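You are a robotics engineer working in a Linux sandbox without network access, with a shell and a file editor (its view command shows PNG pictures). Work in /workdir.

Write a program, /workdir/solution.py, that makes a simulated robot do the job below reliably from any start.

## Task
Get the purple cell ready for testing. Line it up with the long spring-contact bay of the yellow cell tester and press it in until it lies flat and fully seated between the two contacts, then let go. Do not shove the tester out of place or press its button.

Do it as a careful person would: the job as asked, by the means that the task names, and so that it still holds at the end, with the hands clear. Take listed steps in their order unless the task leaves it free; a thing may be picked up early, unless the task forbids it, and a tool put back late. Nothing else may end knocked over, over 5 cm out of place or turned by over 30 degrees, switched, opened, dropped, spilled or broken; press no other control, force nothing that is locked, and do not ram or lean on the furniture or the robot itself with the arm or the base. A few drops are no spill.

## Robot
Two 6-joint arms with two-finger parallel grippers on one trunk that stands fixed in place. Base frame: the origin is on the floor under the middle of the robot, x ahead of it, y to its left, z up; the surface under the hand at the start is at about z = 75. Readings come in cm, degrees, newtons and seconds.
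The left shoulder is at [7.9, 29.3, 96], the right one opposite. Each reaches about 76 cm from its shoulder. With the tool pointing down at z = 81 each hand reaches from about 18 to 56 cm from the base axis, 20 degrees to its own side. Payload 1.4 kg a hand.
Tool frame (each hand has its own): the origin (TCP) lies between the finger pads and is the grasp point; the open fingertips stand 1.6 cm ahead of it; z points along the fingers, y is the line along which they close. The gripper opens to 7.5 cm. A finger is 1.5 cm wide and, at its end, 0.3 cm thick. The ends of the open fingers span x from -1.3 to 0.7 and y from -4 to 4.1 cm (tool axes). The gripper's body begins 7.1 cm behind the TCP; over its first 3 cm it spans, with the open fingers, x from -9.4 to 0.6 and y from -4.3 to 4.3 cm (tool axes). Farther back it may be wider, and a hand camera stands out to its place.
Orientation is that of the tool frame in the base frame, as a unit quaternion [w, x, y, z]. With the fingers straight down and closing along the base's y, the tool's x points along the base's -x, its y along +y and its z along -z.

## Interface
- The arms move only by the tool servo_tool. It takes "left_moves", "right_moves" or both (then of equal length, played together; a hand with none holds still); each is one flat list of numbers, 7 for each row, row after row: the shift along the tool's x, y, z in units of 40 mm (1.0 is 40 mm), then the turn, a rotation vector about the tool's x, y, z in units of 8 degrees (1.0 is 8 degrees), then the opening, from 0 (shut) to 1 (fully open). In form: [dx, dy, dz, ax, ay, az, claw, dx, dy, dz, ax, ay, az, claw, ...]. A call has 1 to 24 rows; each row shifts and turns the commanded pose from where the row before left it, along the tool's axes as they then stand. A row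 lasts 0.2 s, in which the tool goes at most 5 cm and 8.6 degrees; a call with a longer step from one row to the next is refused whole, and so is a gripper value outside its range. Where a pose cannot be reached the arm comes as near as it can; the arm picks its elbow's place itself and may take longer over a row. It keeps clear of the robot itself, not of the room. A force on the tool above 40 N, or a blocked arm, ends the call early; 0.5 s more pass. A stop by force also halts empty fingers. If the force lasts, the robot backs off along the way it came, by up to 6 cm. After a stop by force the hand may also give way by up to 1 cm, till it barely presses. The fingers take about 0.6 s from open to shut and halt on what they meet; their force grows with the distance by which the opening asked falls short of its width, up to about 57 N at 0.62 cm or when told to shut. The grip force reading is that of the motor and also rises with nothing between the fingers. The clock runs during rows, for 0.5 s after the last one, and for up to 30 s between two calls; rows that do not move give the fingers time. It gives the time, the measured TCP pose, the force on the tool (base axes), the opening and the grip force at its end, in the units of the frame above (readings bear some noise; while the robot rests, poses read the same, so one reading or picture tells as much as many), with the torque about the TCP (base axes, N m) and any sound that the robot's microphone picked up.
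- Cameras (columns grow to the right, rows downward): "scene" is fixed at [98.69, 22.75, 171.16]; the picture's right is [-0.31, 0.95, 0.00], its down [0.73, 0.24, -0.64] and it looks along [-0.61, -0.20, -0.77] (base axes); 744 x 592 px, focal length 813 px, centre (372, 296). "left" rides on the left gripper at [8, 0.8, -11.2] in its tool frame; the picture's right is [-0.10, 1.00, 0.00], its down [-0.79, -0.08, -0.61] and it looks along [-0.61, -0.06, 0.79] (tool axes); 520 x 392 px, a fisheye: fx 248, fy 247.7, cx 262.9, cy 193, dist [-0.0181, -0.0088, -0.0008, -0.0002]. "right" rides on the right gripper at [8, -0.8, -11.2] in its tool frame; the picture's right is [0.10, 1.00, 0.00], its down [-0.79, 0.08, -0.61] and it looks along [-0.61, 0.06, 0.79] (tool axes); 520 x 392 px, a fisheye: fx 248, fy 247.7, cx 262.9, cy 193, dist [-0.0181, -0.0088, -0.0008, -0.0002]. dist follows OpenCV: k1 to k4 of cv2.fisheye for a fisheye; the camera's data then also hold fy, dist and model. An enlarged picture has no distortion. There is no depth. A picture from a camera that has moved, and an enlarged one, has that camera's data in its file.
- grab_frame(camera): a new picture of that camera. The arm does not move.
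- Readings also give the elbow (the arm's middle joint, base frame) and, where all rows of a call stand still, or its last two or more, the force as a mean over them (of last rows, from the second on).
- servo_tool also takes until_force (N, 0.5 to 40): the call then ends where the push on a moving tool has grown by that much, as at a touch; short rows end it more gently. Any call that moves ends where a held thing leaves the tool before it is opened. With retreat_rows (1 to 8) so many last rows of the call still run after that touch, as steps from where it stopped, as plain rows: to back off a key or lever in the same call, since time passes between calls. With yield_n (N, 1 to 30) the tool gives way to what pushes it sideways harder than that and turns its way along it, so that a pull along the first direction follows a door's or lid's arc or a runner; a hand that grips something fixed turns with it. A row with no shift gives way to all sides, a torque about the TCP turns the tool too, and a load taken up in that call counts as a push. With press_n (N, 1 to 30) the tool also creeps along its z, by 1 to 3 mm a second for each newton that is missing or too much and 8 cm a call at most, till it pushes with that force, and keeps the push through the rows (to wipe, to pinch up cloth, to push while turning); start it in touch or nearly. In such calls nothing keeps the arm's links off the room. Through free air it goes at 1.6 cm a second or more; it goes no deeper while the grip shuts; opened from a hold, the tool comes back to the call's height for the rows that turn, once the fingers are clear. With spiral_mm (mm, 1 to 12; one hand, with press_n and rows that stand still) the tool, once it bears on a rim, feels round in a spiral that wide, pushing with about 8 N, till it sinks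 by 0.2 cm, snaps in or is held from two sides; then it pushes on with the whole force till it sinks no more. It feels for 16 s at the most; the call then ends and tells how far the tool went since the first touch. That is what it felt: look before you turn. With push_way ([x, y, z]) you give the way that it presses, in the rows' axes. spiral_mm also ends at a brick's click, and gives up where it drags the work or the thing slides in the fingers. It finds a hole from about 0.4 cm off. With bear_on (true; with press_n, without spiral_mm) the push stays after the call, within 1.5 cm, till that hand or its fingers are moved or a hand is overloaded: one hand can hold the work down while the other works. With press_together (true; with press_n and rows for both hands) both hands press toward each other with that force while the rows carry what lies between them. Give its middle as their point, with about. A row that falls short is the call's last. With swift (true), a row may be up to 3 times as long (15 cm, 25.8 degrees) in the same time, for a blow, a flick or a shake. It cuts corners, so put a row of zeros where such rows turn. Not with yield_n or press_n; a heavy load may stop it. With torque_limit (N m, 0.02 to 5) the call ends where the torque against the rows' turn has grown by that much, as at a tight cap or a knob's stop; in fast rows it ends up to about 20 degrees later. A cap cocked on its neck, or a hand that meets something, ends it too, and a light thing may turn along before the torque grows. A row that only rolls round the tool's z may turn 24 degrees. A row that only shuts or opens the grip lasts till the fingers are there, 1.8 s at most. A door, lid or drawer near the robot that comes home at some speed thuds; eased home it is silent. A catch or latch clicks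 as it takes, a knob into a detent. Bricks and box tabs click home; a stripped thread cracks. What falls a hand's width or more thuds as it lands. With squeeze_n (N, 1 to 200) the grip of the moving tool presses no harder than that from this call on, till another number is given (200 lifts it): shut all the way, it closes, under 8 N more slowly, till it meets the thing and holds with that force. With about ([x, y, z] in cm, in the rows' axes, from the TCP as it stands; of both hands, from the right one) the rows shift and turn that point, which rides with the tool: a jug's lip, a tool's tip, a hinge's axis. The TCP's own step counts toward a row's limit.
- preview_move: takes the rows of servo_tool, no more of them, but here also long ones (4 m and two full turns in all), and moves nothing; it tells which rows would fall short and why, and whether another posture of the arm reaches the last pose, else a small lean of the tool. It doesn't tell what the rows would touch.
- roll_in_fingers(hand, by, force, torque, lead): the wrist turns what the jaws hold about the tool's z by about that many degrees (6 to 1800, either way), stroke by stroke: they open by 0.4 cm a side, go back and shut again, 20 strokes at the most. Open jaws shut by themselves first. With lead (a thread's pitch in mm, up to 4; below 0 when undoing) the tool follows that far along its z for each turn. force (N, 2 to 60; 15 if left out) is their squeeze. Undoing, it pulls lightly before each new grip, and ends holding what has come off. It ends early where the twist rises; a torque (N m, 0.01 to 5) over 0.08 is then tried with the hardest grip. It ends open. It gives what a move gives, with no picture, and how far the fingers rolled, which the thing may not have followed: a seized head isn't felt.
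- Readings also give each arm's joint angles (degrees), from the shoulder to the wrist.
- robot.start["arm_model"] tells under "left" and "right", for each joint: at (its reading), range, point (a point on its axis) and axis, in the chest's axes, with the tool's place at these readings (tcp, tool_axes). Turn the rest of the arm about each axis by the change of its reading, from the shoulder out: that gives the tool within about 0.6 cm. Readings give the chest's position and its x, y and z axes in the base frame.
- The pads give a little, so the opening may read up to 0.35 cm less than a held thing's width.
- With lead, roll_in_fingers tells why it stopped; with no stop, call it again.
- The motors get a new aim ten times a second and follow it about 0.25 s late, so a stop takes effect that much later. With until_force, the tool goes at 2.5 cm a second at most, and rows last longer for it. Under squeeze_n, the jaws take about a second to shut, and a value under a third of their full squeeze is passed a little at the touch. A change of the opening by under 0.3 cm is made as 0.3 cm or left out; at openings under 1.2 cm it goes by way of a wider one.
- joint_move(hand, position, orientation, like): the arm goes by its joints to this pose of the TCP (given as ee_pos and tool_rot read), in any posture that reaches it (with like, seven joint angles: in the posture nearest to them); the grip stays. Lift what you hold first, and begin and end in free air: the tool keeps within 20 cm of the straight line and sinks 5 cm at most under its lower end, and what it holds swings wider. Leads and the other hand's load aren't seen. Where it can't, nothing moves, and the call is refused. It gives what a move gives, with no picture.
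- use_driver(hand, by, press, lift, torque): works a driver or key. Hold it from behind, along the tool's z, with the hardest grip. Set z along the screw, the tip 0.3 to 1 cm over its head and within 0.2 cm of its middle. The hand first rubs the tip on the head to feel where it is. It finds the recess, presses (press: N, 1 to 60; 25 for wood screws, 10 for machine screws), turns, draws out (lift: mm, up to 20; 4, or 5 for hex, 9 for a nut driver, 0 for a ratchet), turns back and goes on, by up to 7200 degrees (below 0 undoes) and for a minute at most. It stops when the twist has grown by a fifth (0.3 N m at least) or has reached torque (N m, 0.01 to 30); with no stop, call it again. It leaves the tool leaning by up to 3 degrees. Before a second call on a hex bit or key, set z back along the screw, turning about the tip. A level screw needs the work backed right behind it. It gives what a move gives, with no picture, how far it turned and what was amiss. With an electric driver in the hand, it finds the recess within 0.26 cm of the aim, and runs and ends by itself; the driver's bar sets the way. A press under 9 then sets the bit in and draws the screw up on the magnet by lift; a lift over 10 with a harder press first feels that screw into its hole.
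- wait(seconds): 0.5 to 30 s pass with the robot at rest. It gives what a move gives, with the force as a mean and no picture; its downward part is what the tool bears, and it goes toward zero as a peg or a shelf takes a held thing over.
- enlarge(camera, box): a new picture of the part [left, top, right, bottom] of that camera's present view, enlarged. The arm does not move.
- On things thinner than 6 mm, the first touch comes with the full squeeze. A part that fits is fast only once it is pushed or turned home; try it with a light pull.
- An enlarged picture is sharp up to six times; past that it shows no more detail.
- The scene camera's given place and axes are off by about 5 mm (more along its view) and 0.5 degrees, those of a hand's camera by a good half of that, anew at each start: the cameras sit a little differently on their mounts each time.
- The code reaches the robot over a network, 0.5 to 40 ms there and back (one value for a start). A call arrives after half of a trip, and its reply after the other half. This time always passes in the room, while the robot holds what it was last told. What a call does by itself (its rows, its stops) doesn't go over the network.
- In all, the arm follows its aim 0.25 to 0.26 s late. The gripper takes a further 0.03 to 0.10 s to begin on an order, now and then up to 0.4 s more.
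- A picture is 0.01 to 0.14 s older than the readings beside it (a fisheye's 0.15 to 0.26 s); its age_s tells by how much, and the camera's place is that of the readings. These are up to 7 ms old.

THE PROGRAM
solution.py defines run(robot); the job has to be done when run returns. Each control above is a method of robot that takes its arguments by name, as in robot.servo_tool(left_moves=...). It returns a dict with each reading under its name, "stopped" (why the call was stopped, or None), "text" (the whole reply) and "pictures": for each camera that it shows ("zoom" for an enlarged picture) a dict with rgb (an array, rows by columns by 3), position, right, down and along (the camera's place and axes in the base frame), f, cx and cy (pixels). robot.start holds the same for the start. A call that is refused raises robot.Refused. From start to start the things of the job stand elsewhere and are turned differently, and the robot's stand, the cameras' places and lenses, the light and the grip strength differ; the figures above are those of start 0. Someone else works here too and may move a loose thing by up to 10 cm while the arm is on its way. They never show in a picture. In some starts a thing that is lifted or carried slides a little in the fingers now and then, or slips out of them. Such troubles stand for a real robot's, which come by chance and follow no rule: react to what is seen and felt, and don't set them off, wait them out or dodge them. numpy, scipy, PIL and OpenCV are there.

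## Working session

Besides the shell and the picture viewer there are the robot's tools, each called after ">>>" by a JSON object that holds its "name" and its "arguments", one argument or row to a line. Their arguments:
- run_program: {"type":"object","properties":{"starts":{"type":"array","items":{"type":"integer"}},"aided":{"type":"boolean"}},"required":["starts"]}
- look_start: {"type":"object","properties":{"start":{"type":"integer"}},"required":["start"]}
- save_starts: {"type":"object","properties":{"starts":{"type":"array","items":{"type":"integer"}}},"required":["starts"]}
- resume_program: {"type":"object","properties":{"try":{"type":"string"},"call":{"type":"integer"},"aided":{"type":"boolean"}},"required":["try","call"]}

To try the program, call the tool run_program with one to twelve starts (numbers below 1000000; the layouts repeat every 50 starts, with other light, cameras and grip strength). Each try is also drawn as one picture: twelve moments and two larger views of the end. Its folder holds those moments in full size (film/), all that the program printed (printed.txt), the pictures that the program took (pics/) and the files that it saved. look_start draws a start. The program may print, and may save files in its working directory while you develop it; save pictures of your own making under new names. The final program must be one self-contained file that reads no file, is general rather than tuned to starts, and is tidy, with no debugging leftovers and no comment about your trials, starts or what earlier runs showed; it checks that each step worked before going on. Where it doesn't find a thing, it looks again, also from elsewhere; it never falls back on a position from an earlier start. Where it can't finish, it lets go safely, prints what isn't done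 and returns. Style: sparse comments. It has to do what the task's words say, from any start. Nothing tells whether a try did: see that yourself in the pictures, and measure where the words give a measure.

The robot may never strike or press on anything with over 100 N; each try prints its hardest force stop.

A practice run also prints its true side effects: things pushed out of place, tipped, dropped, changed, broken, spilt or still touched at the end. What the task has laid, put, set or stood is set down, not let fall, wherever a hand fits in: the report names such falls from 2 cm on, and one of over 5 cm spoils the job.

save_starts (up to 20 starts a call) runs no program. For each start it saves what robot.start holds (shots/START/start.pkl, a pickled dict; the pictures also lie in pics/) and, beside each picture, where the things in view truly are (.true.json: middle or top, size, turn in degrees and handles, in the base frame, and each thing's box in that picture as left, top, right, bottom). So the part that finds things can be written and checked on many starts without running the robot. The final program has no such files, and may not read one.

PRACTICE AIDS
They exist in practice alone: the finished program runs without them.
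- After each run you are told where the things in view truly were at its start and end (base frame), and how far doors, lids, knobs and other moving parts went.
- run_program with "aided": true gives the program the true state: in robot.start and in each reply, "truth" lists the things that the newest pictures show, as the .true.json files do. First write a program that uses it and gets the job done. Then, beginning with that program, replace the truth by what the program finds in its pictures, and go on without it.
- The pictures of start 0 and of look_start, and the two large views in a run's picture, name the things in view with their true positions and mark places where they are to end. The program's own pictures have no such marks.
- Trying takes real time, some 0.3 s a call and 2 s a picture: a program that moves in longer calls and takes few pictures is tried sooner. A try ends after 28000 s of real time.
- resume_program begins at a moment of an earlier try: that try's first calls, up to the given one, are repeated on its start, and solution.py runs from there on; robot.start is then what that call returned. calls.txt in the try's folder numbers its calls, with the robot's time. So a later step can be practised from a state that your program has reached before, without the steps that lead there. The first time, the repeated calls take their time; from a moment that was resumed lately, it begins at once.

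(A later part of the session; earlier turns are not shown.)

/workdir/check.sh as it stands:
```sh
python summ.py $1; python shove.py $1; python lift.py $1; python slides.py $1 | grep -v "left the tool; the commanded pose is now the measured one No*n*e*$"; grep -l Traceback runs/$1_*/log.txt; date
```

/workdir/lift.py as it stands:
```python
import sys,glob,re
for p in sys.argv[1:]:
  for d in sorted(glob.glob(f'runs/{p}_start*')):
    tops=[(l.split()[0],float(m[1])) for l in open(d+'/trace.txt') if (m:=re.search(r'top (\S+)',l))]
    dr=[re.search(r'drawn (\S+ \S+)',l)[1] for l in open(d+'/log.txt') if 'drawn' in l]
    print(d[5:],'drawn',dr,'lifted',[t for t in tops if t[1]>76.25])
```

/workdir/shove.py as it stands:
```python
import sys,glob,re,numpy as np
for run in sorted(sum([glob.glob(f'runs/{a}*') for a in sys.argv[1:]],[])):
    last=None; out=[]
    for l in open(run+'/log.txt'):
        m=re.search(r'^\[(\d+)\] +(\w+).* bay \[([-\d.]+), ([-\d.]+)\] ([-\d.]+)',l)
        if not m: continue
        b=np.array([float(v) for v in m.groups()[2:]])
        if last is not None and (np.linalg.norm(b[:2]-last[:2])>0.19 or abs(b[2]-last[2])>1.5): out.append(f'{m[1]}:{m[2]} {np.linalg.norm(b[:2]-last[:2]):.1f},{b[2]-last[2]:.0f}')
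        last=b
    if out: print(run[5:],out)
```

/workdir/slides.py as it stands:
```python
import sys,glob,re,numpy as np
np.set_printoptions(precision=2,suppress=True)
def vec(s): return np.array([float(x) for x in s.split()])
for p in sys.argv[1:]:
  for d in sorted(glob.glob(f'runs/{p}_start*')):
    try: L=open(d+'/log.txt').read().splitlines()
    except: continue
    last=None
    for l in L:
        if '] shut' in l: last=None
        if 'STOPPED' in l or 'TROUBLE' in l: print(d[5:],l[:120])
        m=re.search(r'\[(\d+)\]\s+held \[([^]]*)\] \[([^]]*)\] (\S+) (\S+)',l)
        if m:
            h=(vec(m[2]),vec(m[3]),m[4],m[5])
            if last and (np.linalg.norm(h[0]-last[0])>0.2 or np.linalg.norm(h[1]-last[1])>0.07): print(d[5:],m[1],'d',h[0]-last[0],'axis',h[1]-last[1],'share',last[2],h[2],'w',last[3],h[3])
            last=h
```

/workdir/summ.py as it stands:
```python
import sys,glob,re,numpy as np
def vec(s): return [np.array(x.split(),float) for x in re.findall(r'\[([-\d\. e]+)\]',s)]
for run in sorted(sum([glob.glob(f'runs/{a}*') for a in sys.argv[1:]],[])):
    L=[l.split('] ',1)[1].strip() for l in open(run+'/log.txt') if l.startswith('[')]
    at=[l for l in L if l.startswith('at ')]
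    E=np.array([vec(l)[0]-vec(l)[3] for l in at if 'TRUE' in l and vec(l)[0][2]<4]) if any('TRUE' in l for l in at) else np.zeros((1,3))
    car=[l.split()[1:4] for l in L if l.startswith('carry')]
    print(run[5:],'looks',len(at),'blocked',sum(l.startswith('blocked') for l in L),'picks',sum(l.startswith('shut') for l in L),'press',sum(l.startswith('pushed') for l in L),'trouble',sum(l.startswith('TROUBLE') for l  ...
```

>>> {"name": "run_program", "arguments": {
  "starts": [277,227,208,181,236,179,164,221],
  "aided": true
}}

```text
start 277: the program ran to its end; ended at 132 s after 105 calls; force stops 0; side effects: none; picture: runs/050_start277/film.png
truly, at the start (base frame, cm): lithium cell middle [41.6, -14.8, 75.7], turned 146.0 degrees; tester bay top [55.9, 0.6, 76.2], turned 45.0 degrees; right pad reverse key middle [45.5, -29.2, 77.5], slid to -0.0 (shut 0.0, open 0.2); lithium cell middle [46.5, -25.7, 75.9], turned -129.0 degrees; cell tester middle [54.1, 2.5, 76.2], turned 45.0 degrees; left pad reverse key middle [49.7, -24.1, 77.5], slid to -0.0 (shut 0.0, open 0.2); test button middle [55.6, 3.8, 76.5], slid to -0.0 (shut 0.0, open 0.2); right pad outer key middle [45.7, -31.1, 77.5], slid to -0.0 (shut 0.0, open 0.2); remote control lid middle [48.1, -26.9, 77.0], turned to -0.0 degrees (shut 0.0, open 125.0); right pad inner key middle [47.3, -29.2, 77.5], slid to -0.0 (shut 0.0, open 0.2); left pad inner key middle [49.7, -26.0, 77.5], slid to -0.0 (shut 0.0, open 0.2); right pad forward key middle [47.6, -31.0, 77.5], slid to -0.0 (shut 0.0, open 0.2); remote control middle [48.2, -27.1, 76.0], turned -129.0 degrees; left pad outer key middle [51.6, -23.9, 77.5], slid to -0.0 (shut 0.0, open 0.2); left pad forward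 key middle [51.7, -25.8, 77.5], slid to -0.0 (shut 0.0, open 0.2); near gear motor flag middle [43.9, -36.3, 75.5], turned to 0.0 degrees (shut 0.0, open 360.0)
truly, at the end (base frame, cm): lithium cell middle [55.8, 0.8, 76.9], turned 46.0 degrees; tester bay top [55.8, 0.8, 76.2], turned 46.0 degrees; test button middle [55.4, 4.0, 76.5], slid to -0.0 (shut 0.0, open 0.2); cell tester middle [53.9, 2.6, 76.2], turned 46.0 degrees; craft stick offcut middle [69.1, 1.9, 75.1], turned -35.0 degrees; craft stick middle [65.4, -11.0, 75.1], turned -132.0 degrees; craft stick middle [71.1, -5.2, 75.1], turned -127.0 degrees; lithium cell middle [29.0, -45.3, 76.1], turned -134.0 degrees; cell tray middle [30.8, -47.0, 75.7], turned -135.0 degrees; spare motor middle [19.4, -49.2, 75.8], turned -75.0 degrees; left pad outer key middle [51.6, -23.9, 77.5], slid to -0.0 (shut 0.0, open 0.2); left pad reverse key middle [49.7, -24.1, 77.5], slid to -0.0 (shut 0.0, open 0.2); left pad forward key middle [51.7, -25.8, 77.5], slid to -0.0 (shut 0.0, open 0.2); left pad inner key middle [49.7, -26.0, 77.5], slid to -0.0 (shut 0.0, open 0.2); cardboard plate middle [80.6, 2.8, 75.1], turned -131.0 degrees; right pad outer key middle [45.7, -31.1, 77.5], slid to -0.0 (shut 0.0, open 0.2)
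truly, parts that move: right pad reverse key slides from 0 (shut) to 2 (open) mm: -0 at the start, -0 to -0 on the way, -0 at the end; left pad reverse key slides from 0 (shut) to 2 (open) mm: -0 at the start, -0 to -0 on the way, -0 at the end; test button slides from 0 (shut) to 2 (open) mm: -0 at the start, -0 to -0 on the way, -0 at the end; right pad outer key slides from 0 (shut) to 2 (open) mm: -0 at the start, -0 to -0 on the way, -0 at the end; remote control lid turns from 0 (shut) to 125 (open) degrees: -0 at the start, -0 to -0 on the way, -0 at the end; right pad inner key slides from 0 (shut) to 2 (open) mm: -0 at the start, -0 to -0 on the way, -0 at the end; left pad inner key slides from 0 (shut) to 2 (open) mm: -0 at the start, -0 to -0 on the way, -0 at the end; right pad forward key slides from 0 (shut) to 2 (open) mm: -0 at the start, -0 to -0 on the way, -0 at the end
The cell is seated in the tester.
TRUE [0.  0.  1.9] yaw 46.0 bay [55.8, 0.8] 46.0 top 76.2

start 227: the program ran to its end; ended at 151 s after 126 calls; force stops 0; side effects: none; picture: runs/050_start227/film.png
truly, at the start (base frame, cm): lithium cell middle [41.6, -14.8, 75.7], turned 146.0 degrees; tester bay top [55.9, 0.6, 76.2], turned 45.0 degrees; right pad reverse key middle [45.5, -29.2, 77.5], slid to -0.0 (shut 0.0, open 0.2); lithium cell middle [46.5, -25.7, 75.9], turned -129.0 degrees; left pad reverse key middle [49.7, -24.1, 77.5], slid to -0.0 (shut 0.0, open 0.2); remote control lid middle [48.1, -26.9, 77.0], turned to -0.0 degrees (shut 0.0, open 125.0); right pad inner key middle [47.3, -29.2, 77.5], slid to -0.0 (shut 0.0, open 0.2); right pad outer key middle [45.7, -31.1, 77.5], slid to -0.0 (shut 0.0, open 0.2); left pad inner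 key middle [49.7, -26.0, 77.5], slid to -0.0 (shut 0.0, open 0.2); left pad outer key middle [51.6, -23.9, 77.5], slid to -0.0 (shut 0.0, open 0.2); right pad forward key middle [47.6, -31.0, 77.5], slid to -0.0 (shut 0.0, open 0.2); remote control middle [48.2, -27.1, 76.0], turned -129.0 degrees; left pad forward key middle [51.7, -25.8, 77.5], slid to -0.0 (shut 0.0, open 0.2); near small motor flag middle [46.6, -34.9, 75.8], turned to -0.0 degrees (shut 0.0, open 360.0); near small motor middle [47.0, -35.2, 75.8], turned 53.0 degrees; near gear motor middle [46.0, -37.0, 75.5], turned 71.0 degrees
truly, at the end (base frame, cm): lithium cell middle [56.0, 0.7, 76.9], turned 46.0 degrees; tester bay top [55.9, 0.7, 76.2], turned 45.0 degrees; test button middle [55.6, 3.9, 76.5], slid to -0.0 (shut 0.0, open 0.2); cell tester middle [54.1, 2.5, 76.2], turned 45.0 degrees; craft stick offcut middle [69.1, 1.9, 75.1], turned -35.0 degrees; craft stick middle [65.4, -11.0, 75.1], turned -132.0 degrees; craft stick middle [67.8, -9.5, 75.1], turned -125.0 degrees; lithium cell middle [29.0, -45.3, 76.1], turned -134.0 degrees; cell tray middle [30.8, -47.0, 75.7], turned -135.0 degrees; spare motor middle [19.4, -49.2, 75.8], turned -75.0 degrees; left pad outer key middle [51.6, -23.9, 77.5], slid to -0.0 (shut 0.0, open 0.2); left pad reverse key middle [49.7, -24.1, 77.5], slid to -0.0 (shut 0.0, open 0.2); cardboard plate middle [80.6, 2.8, 75.1], turned -131.0 degrees; left pad forward key middle [51.7, -25.8, 77.5], slid to -0.0 (shut 0.0, open 0.2); right pad outer key middle [45.7, -31.1, 77.5], slid to -0.0 (shut 0.0, open 0.2); right pad reverse key middle [45.5, -29.2, 77.5], slid to -0.0 (shut 0.0, open 0.2)
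truly, parts that move: right pad reverse key slides from 0 (shut) to 2 (open) mm: -0 at the start, -0 to -0 on the way, -0 at the end; left pad reverse key slides from 0 (shut) to 2 (open) mm: -0 at the start, -0 to -0 on the way, -0 at the end; remote control lid turns from 0 (shut) to 125 (open) degrees: -0 at the start, -0 to -0 on the way, -0 at the end; right pad inner key slides from 0 (shut) to 2 (open) mm: -0 at the start, -0 to -0 on the way, -0 at the end; right pad outer key slides from 0 (shut) to 2 (open) mm: -0 at the start, -0 to -0 on the way, -0 at the end; left pad inner key slides from 0 (shut) to 2 (open) mm: -0 at the start, -0 to -0 on the way, -0 at the end; left pad outer key slides from 0 (shut) to 2 (open) mm: -0 at the start, -0 to -0 on the way, -0 at the end; right pad forward key slides from 0 (shut) to 2 (open) mm: -0 at the start, -0 to -0 on the way, -0 at the end
The cell is seated in the tester.
TRUE [ 0.07 -0.07  1.9 ] yaw 46.0 bay [55.9, 0.7] 45.0 top 76.2

start 208: the program ran to its end; ended at 106 s after 102 calls; force stops 0; side effects: none; picture: runs/050_start208/film.png
truly, at the start (base frame, cm): lithium cell middle [41.7, -9.3, 75.7], turned 62.0 degrees; tester bay top [55.9, 0.6, 76.2], turned 45.0 degrees; right pad reverse key middle [45.5, -29.2, 77.5], slid to -0.0 (shut 0.0, open 0.2); lithium cell middle [46.5, -25.7, 75.9], turned -129.0 degrees; left pad reverse key middle [49.7, -24.1, 77.5], slid to -0.0 (shut 0.0, open 0.2); remote control lid middle [48.1, -26.9, 77.0], turned to -0.0 degrees (shut 0.0, open 125.0); right pad inner key middle [47.3, -29.2, 77.5], slid to -0.0 (shut 0.0, open 0.2); right pad outer key middle [45.7, -31.1, 77.5], slid to -0.0 (shut 0.0, open 0.2); left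 pad inner key middle [49.7, -25.9, 77.5], slid to -0.0 (shut 0.0, open 0.2); left pad outer key middle [51.6, -23.9, 77.5], slid to -0.0 (shut 0.0, open 0.2); remote control middle [48.2, -27.1, 76.0], turned -129.0 degrees; right pad forward key middle [47.6, -31.0, 77.5], slid to -0.0 (shut 0.0, open 0.2); left pad forward key middle [51.7, -25.8, 77.5], slid to -0.0 (shut 0.0, open 0.2); near gear motor flag middle [43.9, -36.2, 75.5], turned to 0.0 degrees (shut 0.0, open 360.0); near small motor flag middle [46.6, -34.9, 75.8], turned to -0.0 degrees (shut 0.0, open 360.0); near small motor middle [47.0, -35.2, 75.8], turned 53.0 degrees
truly, at the end (base frame, cm): lithium cell middle [55.9, 0.7, 76.9], turned 46.0 degrees; tester bay top [55.9, 0.7, 76.2], turned 45.0 degrees; test button middle [55.5, 3.9, 76.5], slid to -0.0 (shut 0.0, open 0.2); cell tester middle [54.0, 2.5, 76.2], turned 45.0 degrees; craft stick middle [65.4, -10.9, 75.1], turned -132.0 degrees; craft stick middle [67.8, -9.5, 75.1], turned -125.0 degrees; craft stick middle [71.1, -5.2, 75.1], turned -127.0 degrees; craft stick middle [70.2, -8.1, 75.1], turned -132.0 degrees; lithium cell middle [29.0, -45.3, 76.1], turned -134.0 degrees; cell tray middle [30.8, -47.0, 75.7], turned -135.0 degrees; spare motor middle [19.4, -49.2, 75.8], turned -75.0 degrees; left pad outer key middle [51.6, -23.9, 77.5], slid to -0.0 (shut 0.0, open 0.2); left pad reverse key middle [49.7, -24.1, 77.5], slid to -0.0 (shut 0.0, open 0.2); right pad outer key middle [45.7, -31.1, 77.5], slid to -0.0 (shut 0.0, open 0.2); right pad reverse key middle [45.5, -29.2, 77.5], slid to -0.0 (shut 0.0, open 0.2); near gear motor flag middle [43.9, -36.2, 75.5], turned to 0.0 degrees (shut 0.0, open 360.0)
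truly, parts that move: right pad reverse key slides from 0 (shut) to 2 (open) mm: -0 at the start, -0 to -0 on the way, -0 at the end; left pad reverse key slides from 0 (shut) to 2 (open) mm: -0 at the start, -0 to -0 on the way, -0 at the end; remote control lid turns from 0 (shut) to 125 (open) degrees: -0 at the start, -0 to -0 on the way, -0 at the end; right pad inner key slides from 0 (shut) to 2 (open) mm: -0 at the start, -0 to -0 on the way, -0 at the end; right pad outer key slides from 0 (shut) to 2 (open) mm: -0 at the start, -0 to -0 on the way, -0 at the end; left pad inner key slides from 0 (shut) to 2 (open) mm: -0 at the start, -0 to -0 on the way, -0 at the end; left pad outer key slides from 0 (shut) to 2 (open) mm: -0 at the start, -0 to -0 on the way, -0 at the end; right pad forward key slides from 0 (shut) to 2 (open) mm: -0 at the start, -0 to -0 on the way, -0 at the end
The cell is seated in the tester.
TRUE [0.  0.  1.9] yaw 46.0 bay [55.9, 0.7] 45.0 top 76.2

start 181: the program ran to its end; ended at 76 s after 59 calls; force stops 0; side effects: none; picture: runs/050_start181/film.png
truly, at the start (base frame, cm): lithium cell middle [43.4, -11.6, 75.7], turned 34.0 degrees; tester bay top [59.5, 4.2, 76.2], turned 45.0 degrees; right pad reverse key middle [49.0, -25.7, 77.5], slid to -0.0 (shut 0.0, open 0.2); right pad outer key middle [49.2, -27.5, 77.5], slid to -0.0 (shut 0.0, open 0.2); right pad inner key middle [50.8, -25.6, 77.5], slid to -0.0 (shut 0.0, open 0.2); lithium cell middle [50.0, -22.1, 75.9], turned -129.0 degrees; remote control lid middle [51.7, -23.4, 77.0], turned to -0.0 degrees (shut 0.0, open 125.0); left pad reverse key middle [53.2, -20.5, 77.5], slid to -0.0 (shut 0.0, open 0.2); right pad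 forward key middle [51.1, -27.5, 77.5], slid to -0.0 (shut 0.0, open 0.2); left pad inner key middle [53.3, -22.4, 77.5], slid to -0.0 (shut 0.0, open 0.2); remote control middle [51.7, -23.5, 76.0], turned -129.0 degrees; near gear motor flag middle [47.5, -32.7, 75.5], turned to 0.0 degrees (shut 0.0, open 360.0); left pad outer key middle [55.2, -20.4, 77.5], slid to -0.0 (shut 0.0, open 0.2); lithium cell middle [32.6, -41.8, 76.1], turned -134.0 degrees; left pad forward key middle [55.2, -22.3, 77.5], slid to -0.0 (shut 0.0, open 0.2); near small motor flag middle [50.1, -31.3, 75.8], turned to -0.0 degrees (shut 0.0, open 360.0)
truly, at the end (base frame, cm): lithium cell middle [59.4, 4.1, 76.9], turned 45.0 degrees; tester bay top [59.4, 4.2, 76.2], turned 44.0 degrees; test button middle [59.1, 7.3, 76.5], slid to -0.0 (shut 0.0, open 0.2); cell tester middle [57.6, 6.0, 76.2], turned 44.0 degrees; craft stick offcut middle [72.6, 5.5, 75.1], turned -35.0 degrees; craft stick middle [68.9, -7.4, 75.1], turned -132.0 degrees; craft stick middle [71.3, -6.0, 75.1], turned -125.0 degrees; craft stick middle [74.7, -1.7, 75.1], turned -127.0 degrees; craft stick middle [73.8, -4.6, 75.1], turned -132.0 degrees; lithium cell middle [32.6, -41.8, 76.1], turned -134.0 degrees; spare motor middle [23.0, -45.6, 75.8], turned -75.0 degrees; cell tray middle [34.3, -43.5, 75.7], turned -135.0 degrees; solder coil middle [24.8, -51.6, 75.4], turned -135.0 degrees; left pad outer key middle [55.2, -20.4, 77.5], slid to -0.0 (shut 0.0, open 0.2); left pad reverse key middle [53.2, -20.5, 77.5], slid to -0.0 (shut 0.0, open 0.2); spare motor middle [16.3, -53.0, 75.8], turned -155.0 degrees
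truly, parts that move: right pad reverse key slides from 0 (shut) to 2 (open) mm: -0 at the start, -0 to -0 on the way, -0 at the end; right pad outer key slides from 0 (shut) to 2 (open) mm: -0 at the start, -0 to -0 on the way, -0 at the end; right pad inner key slides from 0 (shut) to 2 (open) mm: -0 at the start, -0 to -0 on the way, -0 at the end; remote control lid turns from 0 (shut) to 125 (open) degrees: -0 at the start, -0 to -0 on the way, -0 at the end; left pad reverse key slides from 0 (shut) to 2 (open) mm: -0 at the start, -0 to -0 on the way, -0 at the end; right pad forward key slides from 0 (shut) to 2 (open) mm: -0 at the start, -0 to -0 on the way, -0 at the end; left pad inner key slides from 0 (shut) to 2 (open) mm: -0 at the start, -0 to -0 on the way, -0 at the end; near gear motor flag turns from 0 (shut) to 360 (open) degrees: 0 at the start, 0 to 0 on the way, 0 at the end
The cell is seated in the tester.
TRUE [-0.07 -0.07  1.9 ] yaw 45.0 bay [59.4, 4.2] 44.0 top 76.2

start 236: the program ran to its end; ended at 137 s after 117 calls; force stops 0; side effects: none; picture: runs/050_start236/film.png
truly, at the start (base frame, cm): lithium cell middle [43.8, -13.2, 75.7], turned -38.0 degrees; tester bay top [55.9, 0.6, 76.2], turned 45.0 degrees; right pad reverse key middle [45.5, -29.2, 77.5], slid to -0.0 (shut 0.0, open 0.2); cell tester middle [54.1, 2.5, 76.2], turned 45.0 degrees; test button middle [55.6, 3.8, 76.5], slid to -0.0 (shut 0.0, open 0.2); lithium cell middle [46.5, -25.7, 75.9], turned -129.0 degrees; left pad reverse key middle [49.7, -24.1, 77.5], slid to -0.0 (shut 0.0, open 0.2); right pad outer key middle [45.7, -31.1, 77.5], slid to -0.0 (shut 0.0, open 0.2); right pad inner key middle [47.3, -29.2,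 77.5], slid to -0.0 (shut 0.0, open 0.2); remote control lid middle [48.1, -26.9, 77.0], turned to -0.0 degrees (shut 0.0, open 125.0); left pad inner key middle [49.7, -25.9, 77.5], slid to -0.0 (shut 0.0, open 0.2); right pad forward key middle [47.6, -31.0, 77.5], slid to -0.0 (shut 0.0, open 0.2); left pad outer key middle [51.6, -23.9, 77.5], slid to -0.0 (shut 0.0, open 0.2); remote control middle [48.2, -27.1, 76.0], turned -129.0 degrees; left pad forward key middle [51.7, -25.8, 77.5], slid to -0.0 (shut 0.0, open 0.2); near gear motor flag middle [43.9, -36.2, 75.5], turned to 0.0 degrees (shut 0.0, open 360.0)
truly, at the end (base frame, cm): lithium cell middle [55.9, 0.7, 76.9], turned 45.0 degrees; tester bay top [55.9, 0.7, 76.2], turned 45.0 degrees; test button middle [55.6, 3.9, 76.5], slid to -0.0 (shut 0.0, open 0.2); cell tester middle [54.1, 2.5, 76.2], turned 45.0 degrees; craft stick middle [71.1, -5.2, 75.1], turned -127.0 degrees; lithium cell middle [29.0, -45.3, 76.1], turned -134.0 degrees; cell tray middle [30.8, -47.0, 75.7], turned -135.0 degrees; spare motor middle [19.4, -49.2, 75.8], turned -75.0 degrees; left pad outer key middle [51.6, -23.9, 77.5], slid to -0.0 (shut 0.0, open 0.2); left pad reverse key middle [49.7, -24.1, 77.5], slid to -0.0 (shut 0.0, open 0.2); right pad outer key middle [45.7, -31.1, 77.5], slid to -0.0 (shut 0.0, open 0.2); near gear motor flag middle [43.9, -36.2, 75.5], turned to 0.0 degrees (shut 0.0, open 360.0); right pad reverse key middle [45.5, -29.2, 77.5], slid to -0.0 (shut 0.0, open 0.2); left pad forward key middle [51.7, -25.8, 77.5], slid to -0.0 (shut 0.0, open 0.2); cardboard plate middle [80.6, 2.8, 75.1], turned -131.0 degrees; left pad inner key middle [49.7, -25.9, 77.5], slid to -0.0 (shut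 0.0, open 0.2)
truly, parts that move: right pad reverse key slides from 0 (shut) to 2 (open) mm: -0 at the start, -0 to -0 on the way, -0 at the end; test button slides from 0 (shut) to 2 (open) mm: -0 at the start, -0 to -0 on the way, -0 at the end; left pad reverse key slides from 0 (shut) to 2 (open) mm: -0 at the start, -0 to -0 on the way, -0 at the end; right pad outer key slides from 0 (shut) to 2 (open) mm: -0 at the start, -0 to -0 on the way, -0 at the end; right pad inner key slides from 0 (shut) to 2 (open) mm: -0 at the start, -0 to -0 on the way, -0 at the end; remote control lid turns from 0 (shut) to 125 (open) degrees: -0 at the start, -0 to -0 on the way, -0 at the end; left pad inner key slides from 0 (shut) to 2 (open) mm: -0 at the start, -0 to -0 on the way, -0 at the end; right pad forward key slides from 0 (shut) to 2 (open) mm: -0 at the start, -0 to -0 on the way, -0 at the end
The cell is seated in the tester.
TRUE [0.  0.  1.9] yaw 45.0 bay [55.9, 0.7] 45.0 top 76.2

start 179: the program ran to its end; ended at 93 s after 88 calls; force stops 0; side effects: none; picture: runs/050_start179/film.png
truly, at the start (base frame, cm): lithium cell middle [36.0, -8.8, 75.7], turned -61.0 degrees; tester bay top [52.4, 4.2, 76.2], turned 45.0 degrees; right pad reverse key middle [41.9, -25.7, 77.5], slid to -0.0 (shut 0.0, open 0.2); left pad reverse key middle [46.1, -20.6, 77.5], slid to -0.0 (shut 0.0, open 0.2); right pad inner key middle [43.8, -25.7, 77.5], slid to -0.0 (shut 0.0, open 0.2); remote control lid middle [44.6, -23.4, 77.0], turned to -0.0 degrees (shut 0.0, open 125.0); right pad outer key middle [42.1, -27.5, 77.5], slid to -0.0 (shut 0.0, open 0.2); lithium cell middle [43.0, -22.1, 75.9], turned -129.0 degrees;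 left pad inner key middle [46.2, -22.4, 77.5], slid to -0.0 (shut 0.0, open 0.2); right pad forward key middle [44.0, -27.5, 77.5], slid to -0.0 (shut 0.0, open 0.2); left pad outer key middle [48.1, -20.4, 77.5], slid to -0.0 (shut 0.0, open 0.2); left pad forward key middle [48.2, -22.3, 77.5], slid to -0.0 (shut 0.0, open 0.2); remote control middle [44.6, -23.5, 76.0], turned -129.0 degrees; near small motor flag middle [43.0, -31.3, 75.8], turned to -0.0 degrees (shut 0.0, open 360.0); near small motor middle [43.4, -31.7, 75.8], turned 53.0 degrees; near gear motor flag middle [40.4, -32.7, 75.5], turned to 0.0 degrees (shut 0.0, open 360.0)
truly, at the end (base frame, cm): lithium cell middle [52.4, 4.1, 76.9], turned 45.0 degrees; tester bay top [52.4, 4.1, 76.2], turned 45.0 degrees; test button middle [52.0, 7.3, 76.5], slid to -0.0 (shut 0.0, open 0.2); cell tester middle [50.5, 6.0, 76.2], turned 45.0 degrees; craft stick offcut middle [65.5, 5.4, 75.1], turned -35.0 degrees; craft stick middle [67.6, -1.7, 75.1], turned -127.0 degrees; lithium cell middle [25.5, -41.8, 76.1], turned -134.0 degrees; craft stick middle [66.7, -4.6, 75.1], turned -132.0 degrees; cell tray middle [27.2, -43.5, 75.7], turned -135.0 degrees; spare motor middle [15.9, -45.6, 75.8], turned -75.0 degrees; near gear motor flag middle [40.4, -32.7, 75.5], turned to 0.0 degrees (shut 0.0, open 360.0); right pad outer key middle [42.1, -27.5, 77.5], slid to -0.0 (shut 0.0, open 0.2); right pad reverse key middle [41.9, -25.7, 77.5], slid to -0.0 (shut 0.0, open 0.2); left pad outer key middle [48.1, -20.4, 77.5], slid to -0.0 (shut 0.0, open 0.2); near gear motor middle [42.5, -33.5, 75.5], turned 71.0 degrees; left pad reverse key middle [46.1, -20.6, 77.5], slid to -0.0 (shut 0.0,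 open 0.2)
truly, parts that move: right pad reverse key slides from 0 (shut) to 2 (open) mm: -0 at the start, -0 to -0 on the way, -0 at the end; left pad reverse key slides from 0 (shut) to 2 (open) mm: -0 at the start, -0 to -0 on the way, -0 at the end; right pad inner key slides from 0 (shut) to 2 (open) mm: -0 at the start, -0 to -0 on the way, -0 at the end; remote control lid turns from 0 (shut) to 125 (open) degrees: -0 at the start, -0 to -0 on the way, -0 at the end; right pad outer key slides from 0 (shut) to 2 (open) mm: -0 at the start, -0 to -0 on the way, -0 at the end; left pad inner key slides from 0 (shut) to 2 (open) mm: -0 at the start, -0 to -0 on the way, -0 at the end; right pad forward key slides from 0 (shut) to 2 (open) mm: -0 at the start, -0 to -0 on the way, -0 at the end; left pad outer key slides from 0 (shut) to 2 (open) mm: -0 at the start, -0 to -0 on the way, -0 at the end
The cell is seated in the tester.
TRUE [0.  0.  1.9] yaw 45.0 bay [52.4, 4.1] 45.0 top 76.2

start 164: the program ran to its end; ended at 85 s after 79 calls; force stops 0; side effects: none; picture: runs/050_start164/film.png
truly, at the start (base frame, cm): lithium cell middle [31.2, -9.0, 75.7], turned -147.0 degrees; tester bay top [45.3, 4.2, 76.2], turned 45.0 degrees; left pad reverse key middle [39.0, -20.6, 77.5], slid to -0.0 (shut 0.0, open 0.2); left pad outer key middle [41.0, -20.4, 77.5], slid to -0.0 (shut 0.0, open 0.2); left pad inner key middle [39.1, -22.4, 77.5], slid to -0.0 (shut 0.0, open 0.2); lithium cell middle [35.9, -22.1, 75.9], turned -129.0 degrees; remote control lid middle [37.5, -23.4, 77.0], turned to -0.0 degrees (shut 0.0, open 125.0); right pad reverse key middle [34.9, -25.7, 77.5], slid to -0.0 (shut 0.0, open 0.2);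 left pad forward key middle [41.1, -22.3, 77.5], slid to -0.0 (shut 0.0, open 0.2); test button middle [45.0, 7.4, 76.5], slid to -0.0 (shut 0.0, open 0.2); cell tester middle [43.5, 6.0, 76.2], turned 45.0 degrees; right pad inner key middle [36.7, -25.7, 77.5], slid to -0.0 (shut 0.0, open 0.2); remote control middle [37.6, -23.5, 76.0], turned -129.0 degrees; right pad outer key middle [35.1, -27.5, 77.5], slid to -0.0 (shut 0.0, open 0.2); right pad forward key middle [36.9, -27.5, 77.5], slid to -0.0 (shut 0.0, open 0.2); near small motor flag middle [36.0, -31.3, 75.8], turned to -0.0 degrees (shut 0.0, open 360.0)
truly, at the end (base frame, cm): lithium cell middle [45.4, 4.2, 76.9], turned 45.0 degrees; tester bay top [45.4, 4.2, 76.2], turned 46.0 degrees; test button middle [45.0, 7.4, 76.5], slid to -0.0 (shut 0.0, open 0.2); cell tester middle [43.6, 6.0, 76.2], turned 46.0 degrees; craft stick offcut middle [58.5, 5.4, 75.1], turned -35.0 degrees; craft stick middle [54.8, -7.4, 75.1], turned -132.0 degrees; craft stick middle [57.2, -6.0, 75.1], turned -125.0 degrees; craft stick middle [60.5, -1.7, 75.1], turned -127.0 degrees; craft stick middle [59.6, -4.6, 75.1], turned -132.0 degrees; lithium cell middle [18.4, -41.8, 76.1], turned -134.0 degrees; right pad outer key middle [35.1, -27.5, 77.5], slid to -0.0 (shut 0.0, open 0.2); right pad reverse key middle [34.9, -25.7, 77.5], slid to -0.0 (shut 0.0, open 0.2); near gear motor middle [35.4, -33.5, 75.5], turned 71.0 degrees; cell tray middle [20.2, -43.5, 75.7], turned -135.0 degrees; right pad forward key middle [36.9, -27.5, 77.5], slid to -0.0 (shut 0.0, open 0.2); near small motor flag middle [36.0, -31.3, 75.8], turned to -0.0 degrees (shut 0.0, open 360.0)
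truly, parts that move: left pad reverse key slides from 0 (shut) to 2 (open) mm: -0 at the start, -0 to -0 on the way, -0 at the end; left pad outer key slides from 0 (shut) to 2 (open) mm: -0 at the start, -0 to -0 on the way, -0 at the end; left pad inner key slides from 0 (shut) to 2 (open) mm: -0 at the start, -0 to -0 on the way, -0 at the end; remote control lid turns from 0 (shut) to 125 (open) degrees: -0 at the start, -0 to -0 on the way, -0 at the end; right pad reverse key slides from 0 (shut) to 2 (open) mm: -0 at the start, -0 to -0 on the way, -0 at the end; left pad forward key slides from 0 (shut) to 2 (open) mm: -0 at the start, -0 to -0 on the way, -0 at the end; test button slides from 0 (shut) to 2 (open) mm: -0 at the start, -0 to -0 on the way, -0 at the end; right pad inner key slides from 0 (shut) to 2 (open) mm: -0 at the start, -0 to -0 on the way, -0 at the end
The cell is seated in the tester.
TRUE [0.  0.  1.9] yaw 45.0 bay [45.4, 4.2] 46.0 top 76.2

start 221: the program ran to its end; ended at 95 s after 91 calls; force stops 0; side effects: none; picture: runs/050_start221/film.png
truly, at the start (base frame, cm): lithium cell middle [46.0, 1.2, 75.7], turned -72.0 degrees; tester bay top [55.9, 7.7, 76.2], turned 45.0 degrees; right pad reverse key middle [45.5, -22.2, 77.5], slid to -0.0 (shut 0.0, open 0.2); lithium cell middle [46.5, -18.6, 75.9], turned -129.0 degrees; right pad outer key middle [45.7, -24.0, 77.5], slid to -0.0 (shut 0.0, open 0.2); right pad inner key middle [47.3, -22.1, 77.5], slid to -0.0 (shut 0.0, open 0.2); remote control lid middle [48.1, -19.8, 77.0], turned to -0.0 degrees (shut 0.0, open 125.0); left pad reverse key middle [49.7, -17.0, 77.5], slid to -0.0 (shut 0.0, open 0.2); left pad inner key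 middle [49.7, -18.9, 77.5], slid to -0.0 (shut 0.0, open 0.2); right pad forward key middle [47.6, -24.0, 77.5], slid to -0.0 (shut 0.0, open 0.2); remote control middle [48.2, -20.0, 76.0], turned -129.0 degrees; left pad outer key middle [51.6, -16.8, 77.5], slid to -0.0 (shut 0.0, open 0.2); left pad forward key middle [51.7, -18.8, 77.5], slid to -0.0 (shut 0.0, open 0.2); near gear motor flag middle [43.9, -29.2, 75.5], turned to 0.0 degrees (shut 0.0, open 360.0); near small motor flag middle [46.6, -27.8, 75.8], turned to -0.0 degrees (shut 0.0, open 360.0); near small motor middle [47.0, -28.1, 75.8], turned 53.0 degrees
truly, at the end (base frame, cm): lithium cell middle [55.9, 7.6, 76.9], turned 46.0 degrees; tester bay top [55.9, 7.7, 76.2], turned 45.0 degrees; test button middle [55.6, 10.8, 76.5], slid to -0.0 (shut 0.0, open 0.2); cell tester middle [54.1, 9.5, 76.2], turned 45.0 degrees; craft stick middle [65.4, -3.9, 75.1], turned -132.0 degrees; lithium cell middle [29.0, -38.2, 76.1], turned -134.0 degrees; craft stick middle [67.8, -2.5, 75.1], turned -125.0 degrees; cell tray middle [30.8, -40.0, 75.7], turned -135.0 degrees; spare motor middle [19.4, -42.1, 75.8], turned -75.0 degrees; solder coil middle [21.2, -48.1, 75.4], turned -135.0 degrees; left pad outer key middle [51.6, -16.8, 77.5], slid to -0.0 (shut 0.0, open 0.2); left pad reverse key middle [49.7, -17.0, 77.5], slid to -0.0 (shut 0.0, open 0.2); brass tip cleaner middle [29.0, -52.3, 76.1], turned -135.0 degrees; spare motor middle [12.7, -49.5, 75.8], turned -155.0 degrees; near gear motor flag middle [43.9, -29.2, 75.5], turned to 0.0 degrees (shut 0.0, open 360.0); left pad forward key middle [51.7, -18.8, 77.5], slid to -0.0 (shut 0.0, open 0.2)
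truly, parts that move: right pad reverse key slides from 0 (shut) to 2 (open) mm: -0 at the start, -0 to -0 on the way, -0 at the end; right pad outer key slides from 0 (shut) to 2 (open) mm: -0 at the start, -0 to -0 on the way, -0 at the end; right pad inner key slides from 0 (shut) to 2 (open) mm: -0 at the start, -0 to -0 on the way, -0 at the end; remote control lid turns from 0 (shut) to 125 (open) degrees: -0 at the start, -0 to -0 on the way, -0 at the end; left pad reverse key slides from 0 (shut) to 2 (open) mm: -0 at the start, -0 to -0 on the way, -0 at the end; left pad inner key slides from 0 (shut) to 2 (open) mm: -0 at the start, -0 to -0 on the way, -0 at the end; right pad forward key slides from 0 (shut) to 2 (open) mm: -0 at the start, -0 to -0 on the way, -0 at the end; left pad outer key slides from 0 (shut) to 2 (open) mm: -0 at the start, -0 to -0 on the way, -0 at the end
The cell is seated in the tester.
TRUE [-0.07 -0.07  1.9 ] yaw 46.0 bay [55.9, 7.7] 45.0 top 76.2
```

```bash
cd /workdir && ./check.sh 050; python /tmp/arr2.py 'runs/050_*'
```

```text
050_start164 looks 15 blocked 1 picks 1 press 1 trouble 0 err [0.1  0.01 0.06] grip [1, 0, -6] minshare 0.48
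050_start179 looks 18 blocked 1 picks 1 press 1 trouble 0 err [ 0.13  0.   -0.07] grip [-1, 8, -10] minshare 0.59
050_start181 looks 3 blocked 0 picks 1 press 1 trouble 0 err [ 0.05 -0.05 -0.01] grip [1, -24, -6] minshare 0.53
050_start208 looks 24 blocked 2 picks 1 press 1 trouble 0 err [0.01 0.   0.02] grip [1, -20, -6] minshare 0.51
050_start221 looks 22 blocked 1 picks 1 press 1 trouble 0 err [ 0.12 -0.04 -0.12] grip [-1, 12, -12] minshare 0.62
050_start227 looks 9 blocked 0 picks 2 press 1 trouble 0 err [-0.12 -0.03 -0.1 ] grip [1, -20, -6] minshare 0.53
050_start236 looks 14 blocked 0 picks 2 press 1 trouble 0 err [-0.01 -0.02 -0.02] grip [1, -20, -6] minshare 0.59
050_start277 looks 9 blocked 0 picks 2 press 1 trouble 0 err [-0.    0.01  0.02] grip [1, -20, -5] minshare 0.56
050_start277 ['90:drawn 0.2,0']
050_start164 drawn ['1.65 0.85'] lifted []
050_start179 drawn ['1.71 0.96'] lifted []
050_start181 drawn ['2.3 0.64'] lifted []
050_start208 drawn ['2.23 0.93'] lifted []
050_start221 drawn ['2.03 0.85'] lifted []
050_start227 drawn ['1.45 1.03'] lifted []
050_start236 drawn ['1.87 1.21'] lifted []
050_start277 drawn ['1.97 0.78'] lifted []
050_start236 29 d [ 0.44 -0.07 -0.93] axis [0.01 0.01 0.17] share 0.65 0.61 w 1.3 1.3
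050_start277 27 d [ 0.03 -0.09 -0.19] axis [ 0.    0.   -0.03] share 0.64 0.63 w 1.29 1.29
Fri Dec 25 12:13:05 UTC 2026
8 z mean 4.79 sd 0.53 z+sag mean 4.99 sd 0.43
roll 20 lifted 4.2 at  0.78  1.34 4.7 sag  0.85 lead1 -1.26 lead2  0.91 dq1   -7.9 dq2   17.0 side  1 050_start208
roll 20 lifted 4.2 at  0.00  1.70 3.9 sag  0.98 lead1 -0.62 lead2 -0.81 dq1   -7.3 dq2   15.9 side  1 050_start277
roll 24 lifted 4.2 at -0.64  0.49 4.8 sag  0.87 lead1 -1.15 lead2  0.69 dq1   -5.5 dq2   12.8 side  1 050_start181
roll 20 lifted 4.8 at  0.42  0.85 4.0 sag  0.24 lead1 -0.23 lead2  0.01 dq1   -1.3 dq2    5.5 side  1 050_start227
roll  0 lifted 5.0 at -0.35  0.21 5.0 sag -0.27 lead1  0.47 lead2 -0.29 dq1    0.6 dq2   -0.6 side  1 050_start164
roll 20 lifted 4.6 at  0.42  0.28 5.3 sag -0.36 lead1  0.58 lead2 -0.16 dq1    1.3 dq2    0.3 side  1 050_start236
roll 12 lifted 4.6 at -0.92  0.07 5.3 sag -0.47 lead1  0.46 lead2  0.14 dq1    2.2 dq2   -3.8 side -1 050_start221
roll  8 lifted 4.8 at -1.06  0.07 5.3 sag -0.25 lead1  0.59 lead2 -0.63 dq1    3.6 dq2   -6.6 side -1 050_start179
```

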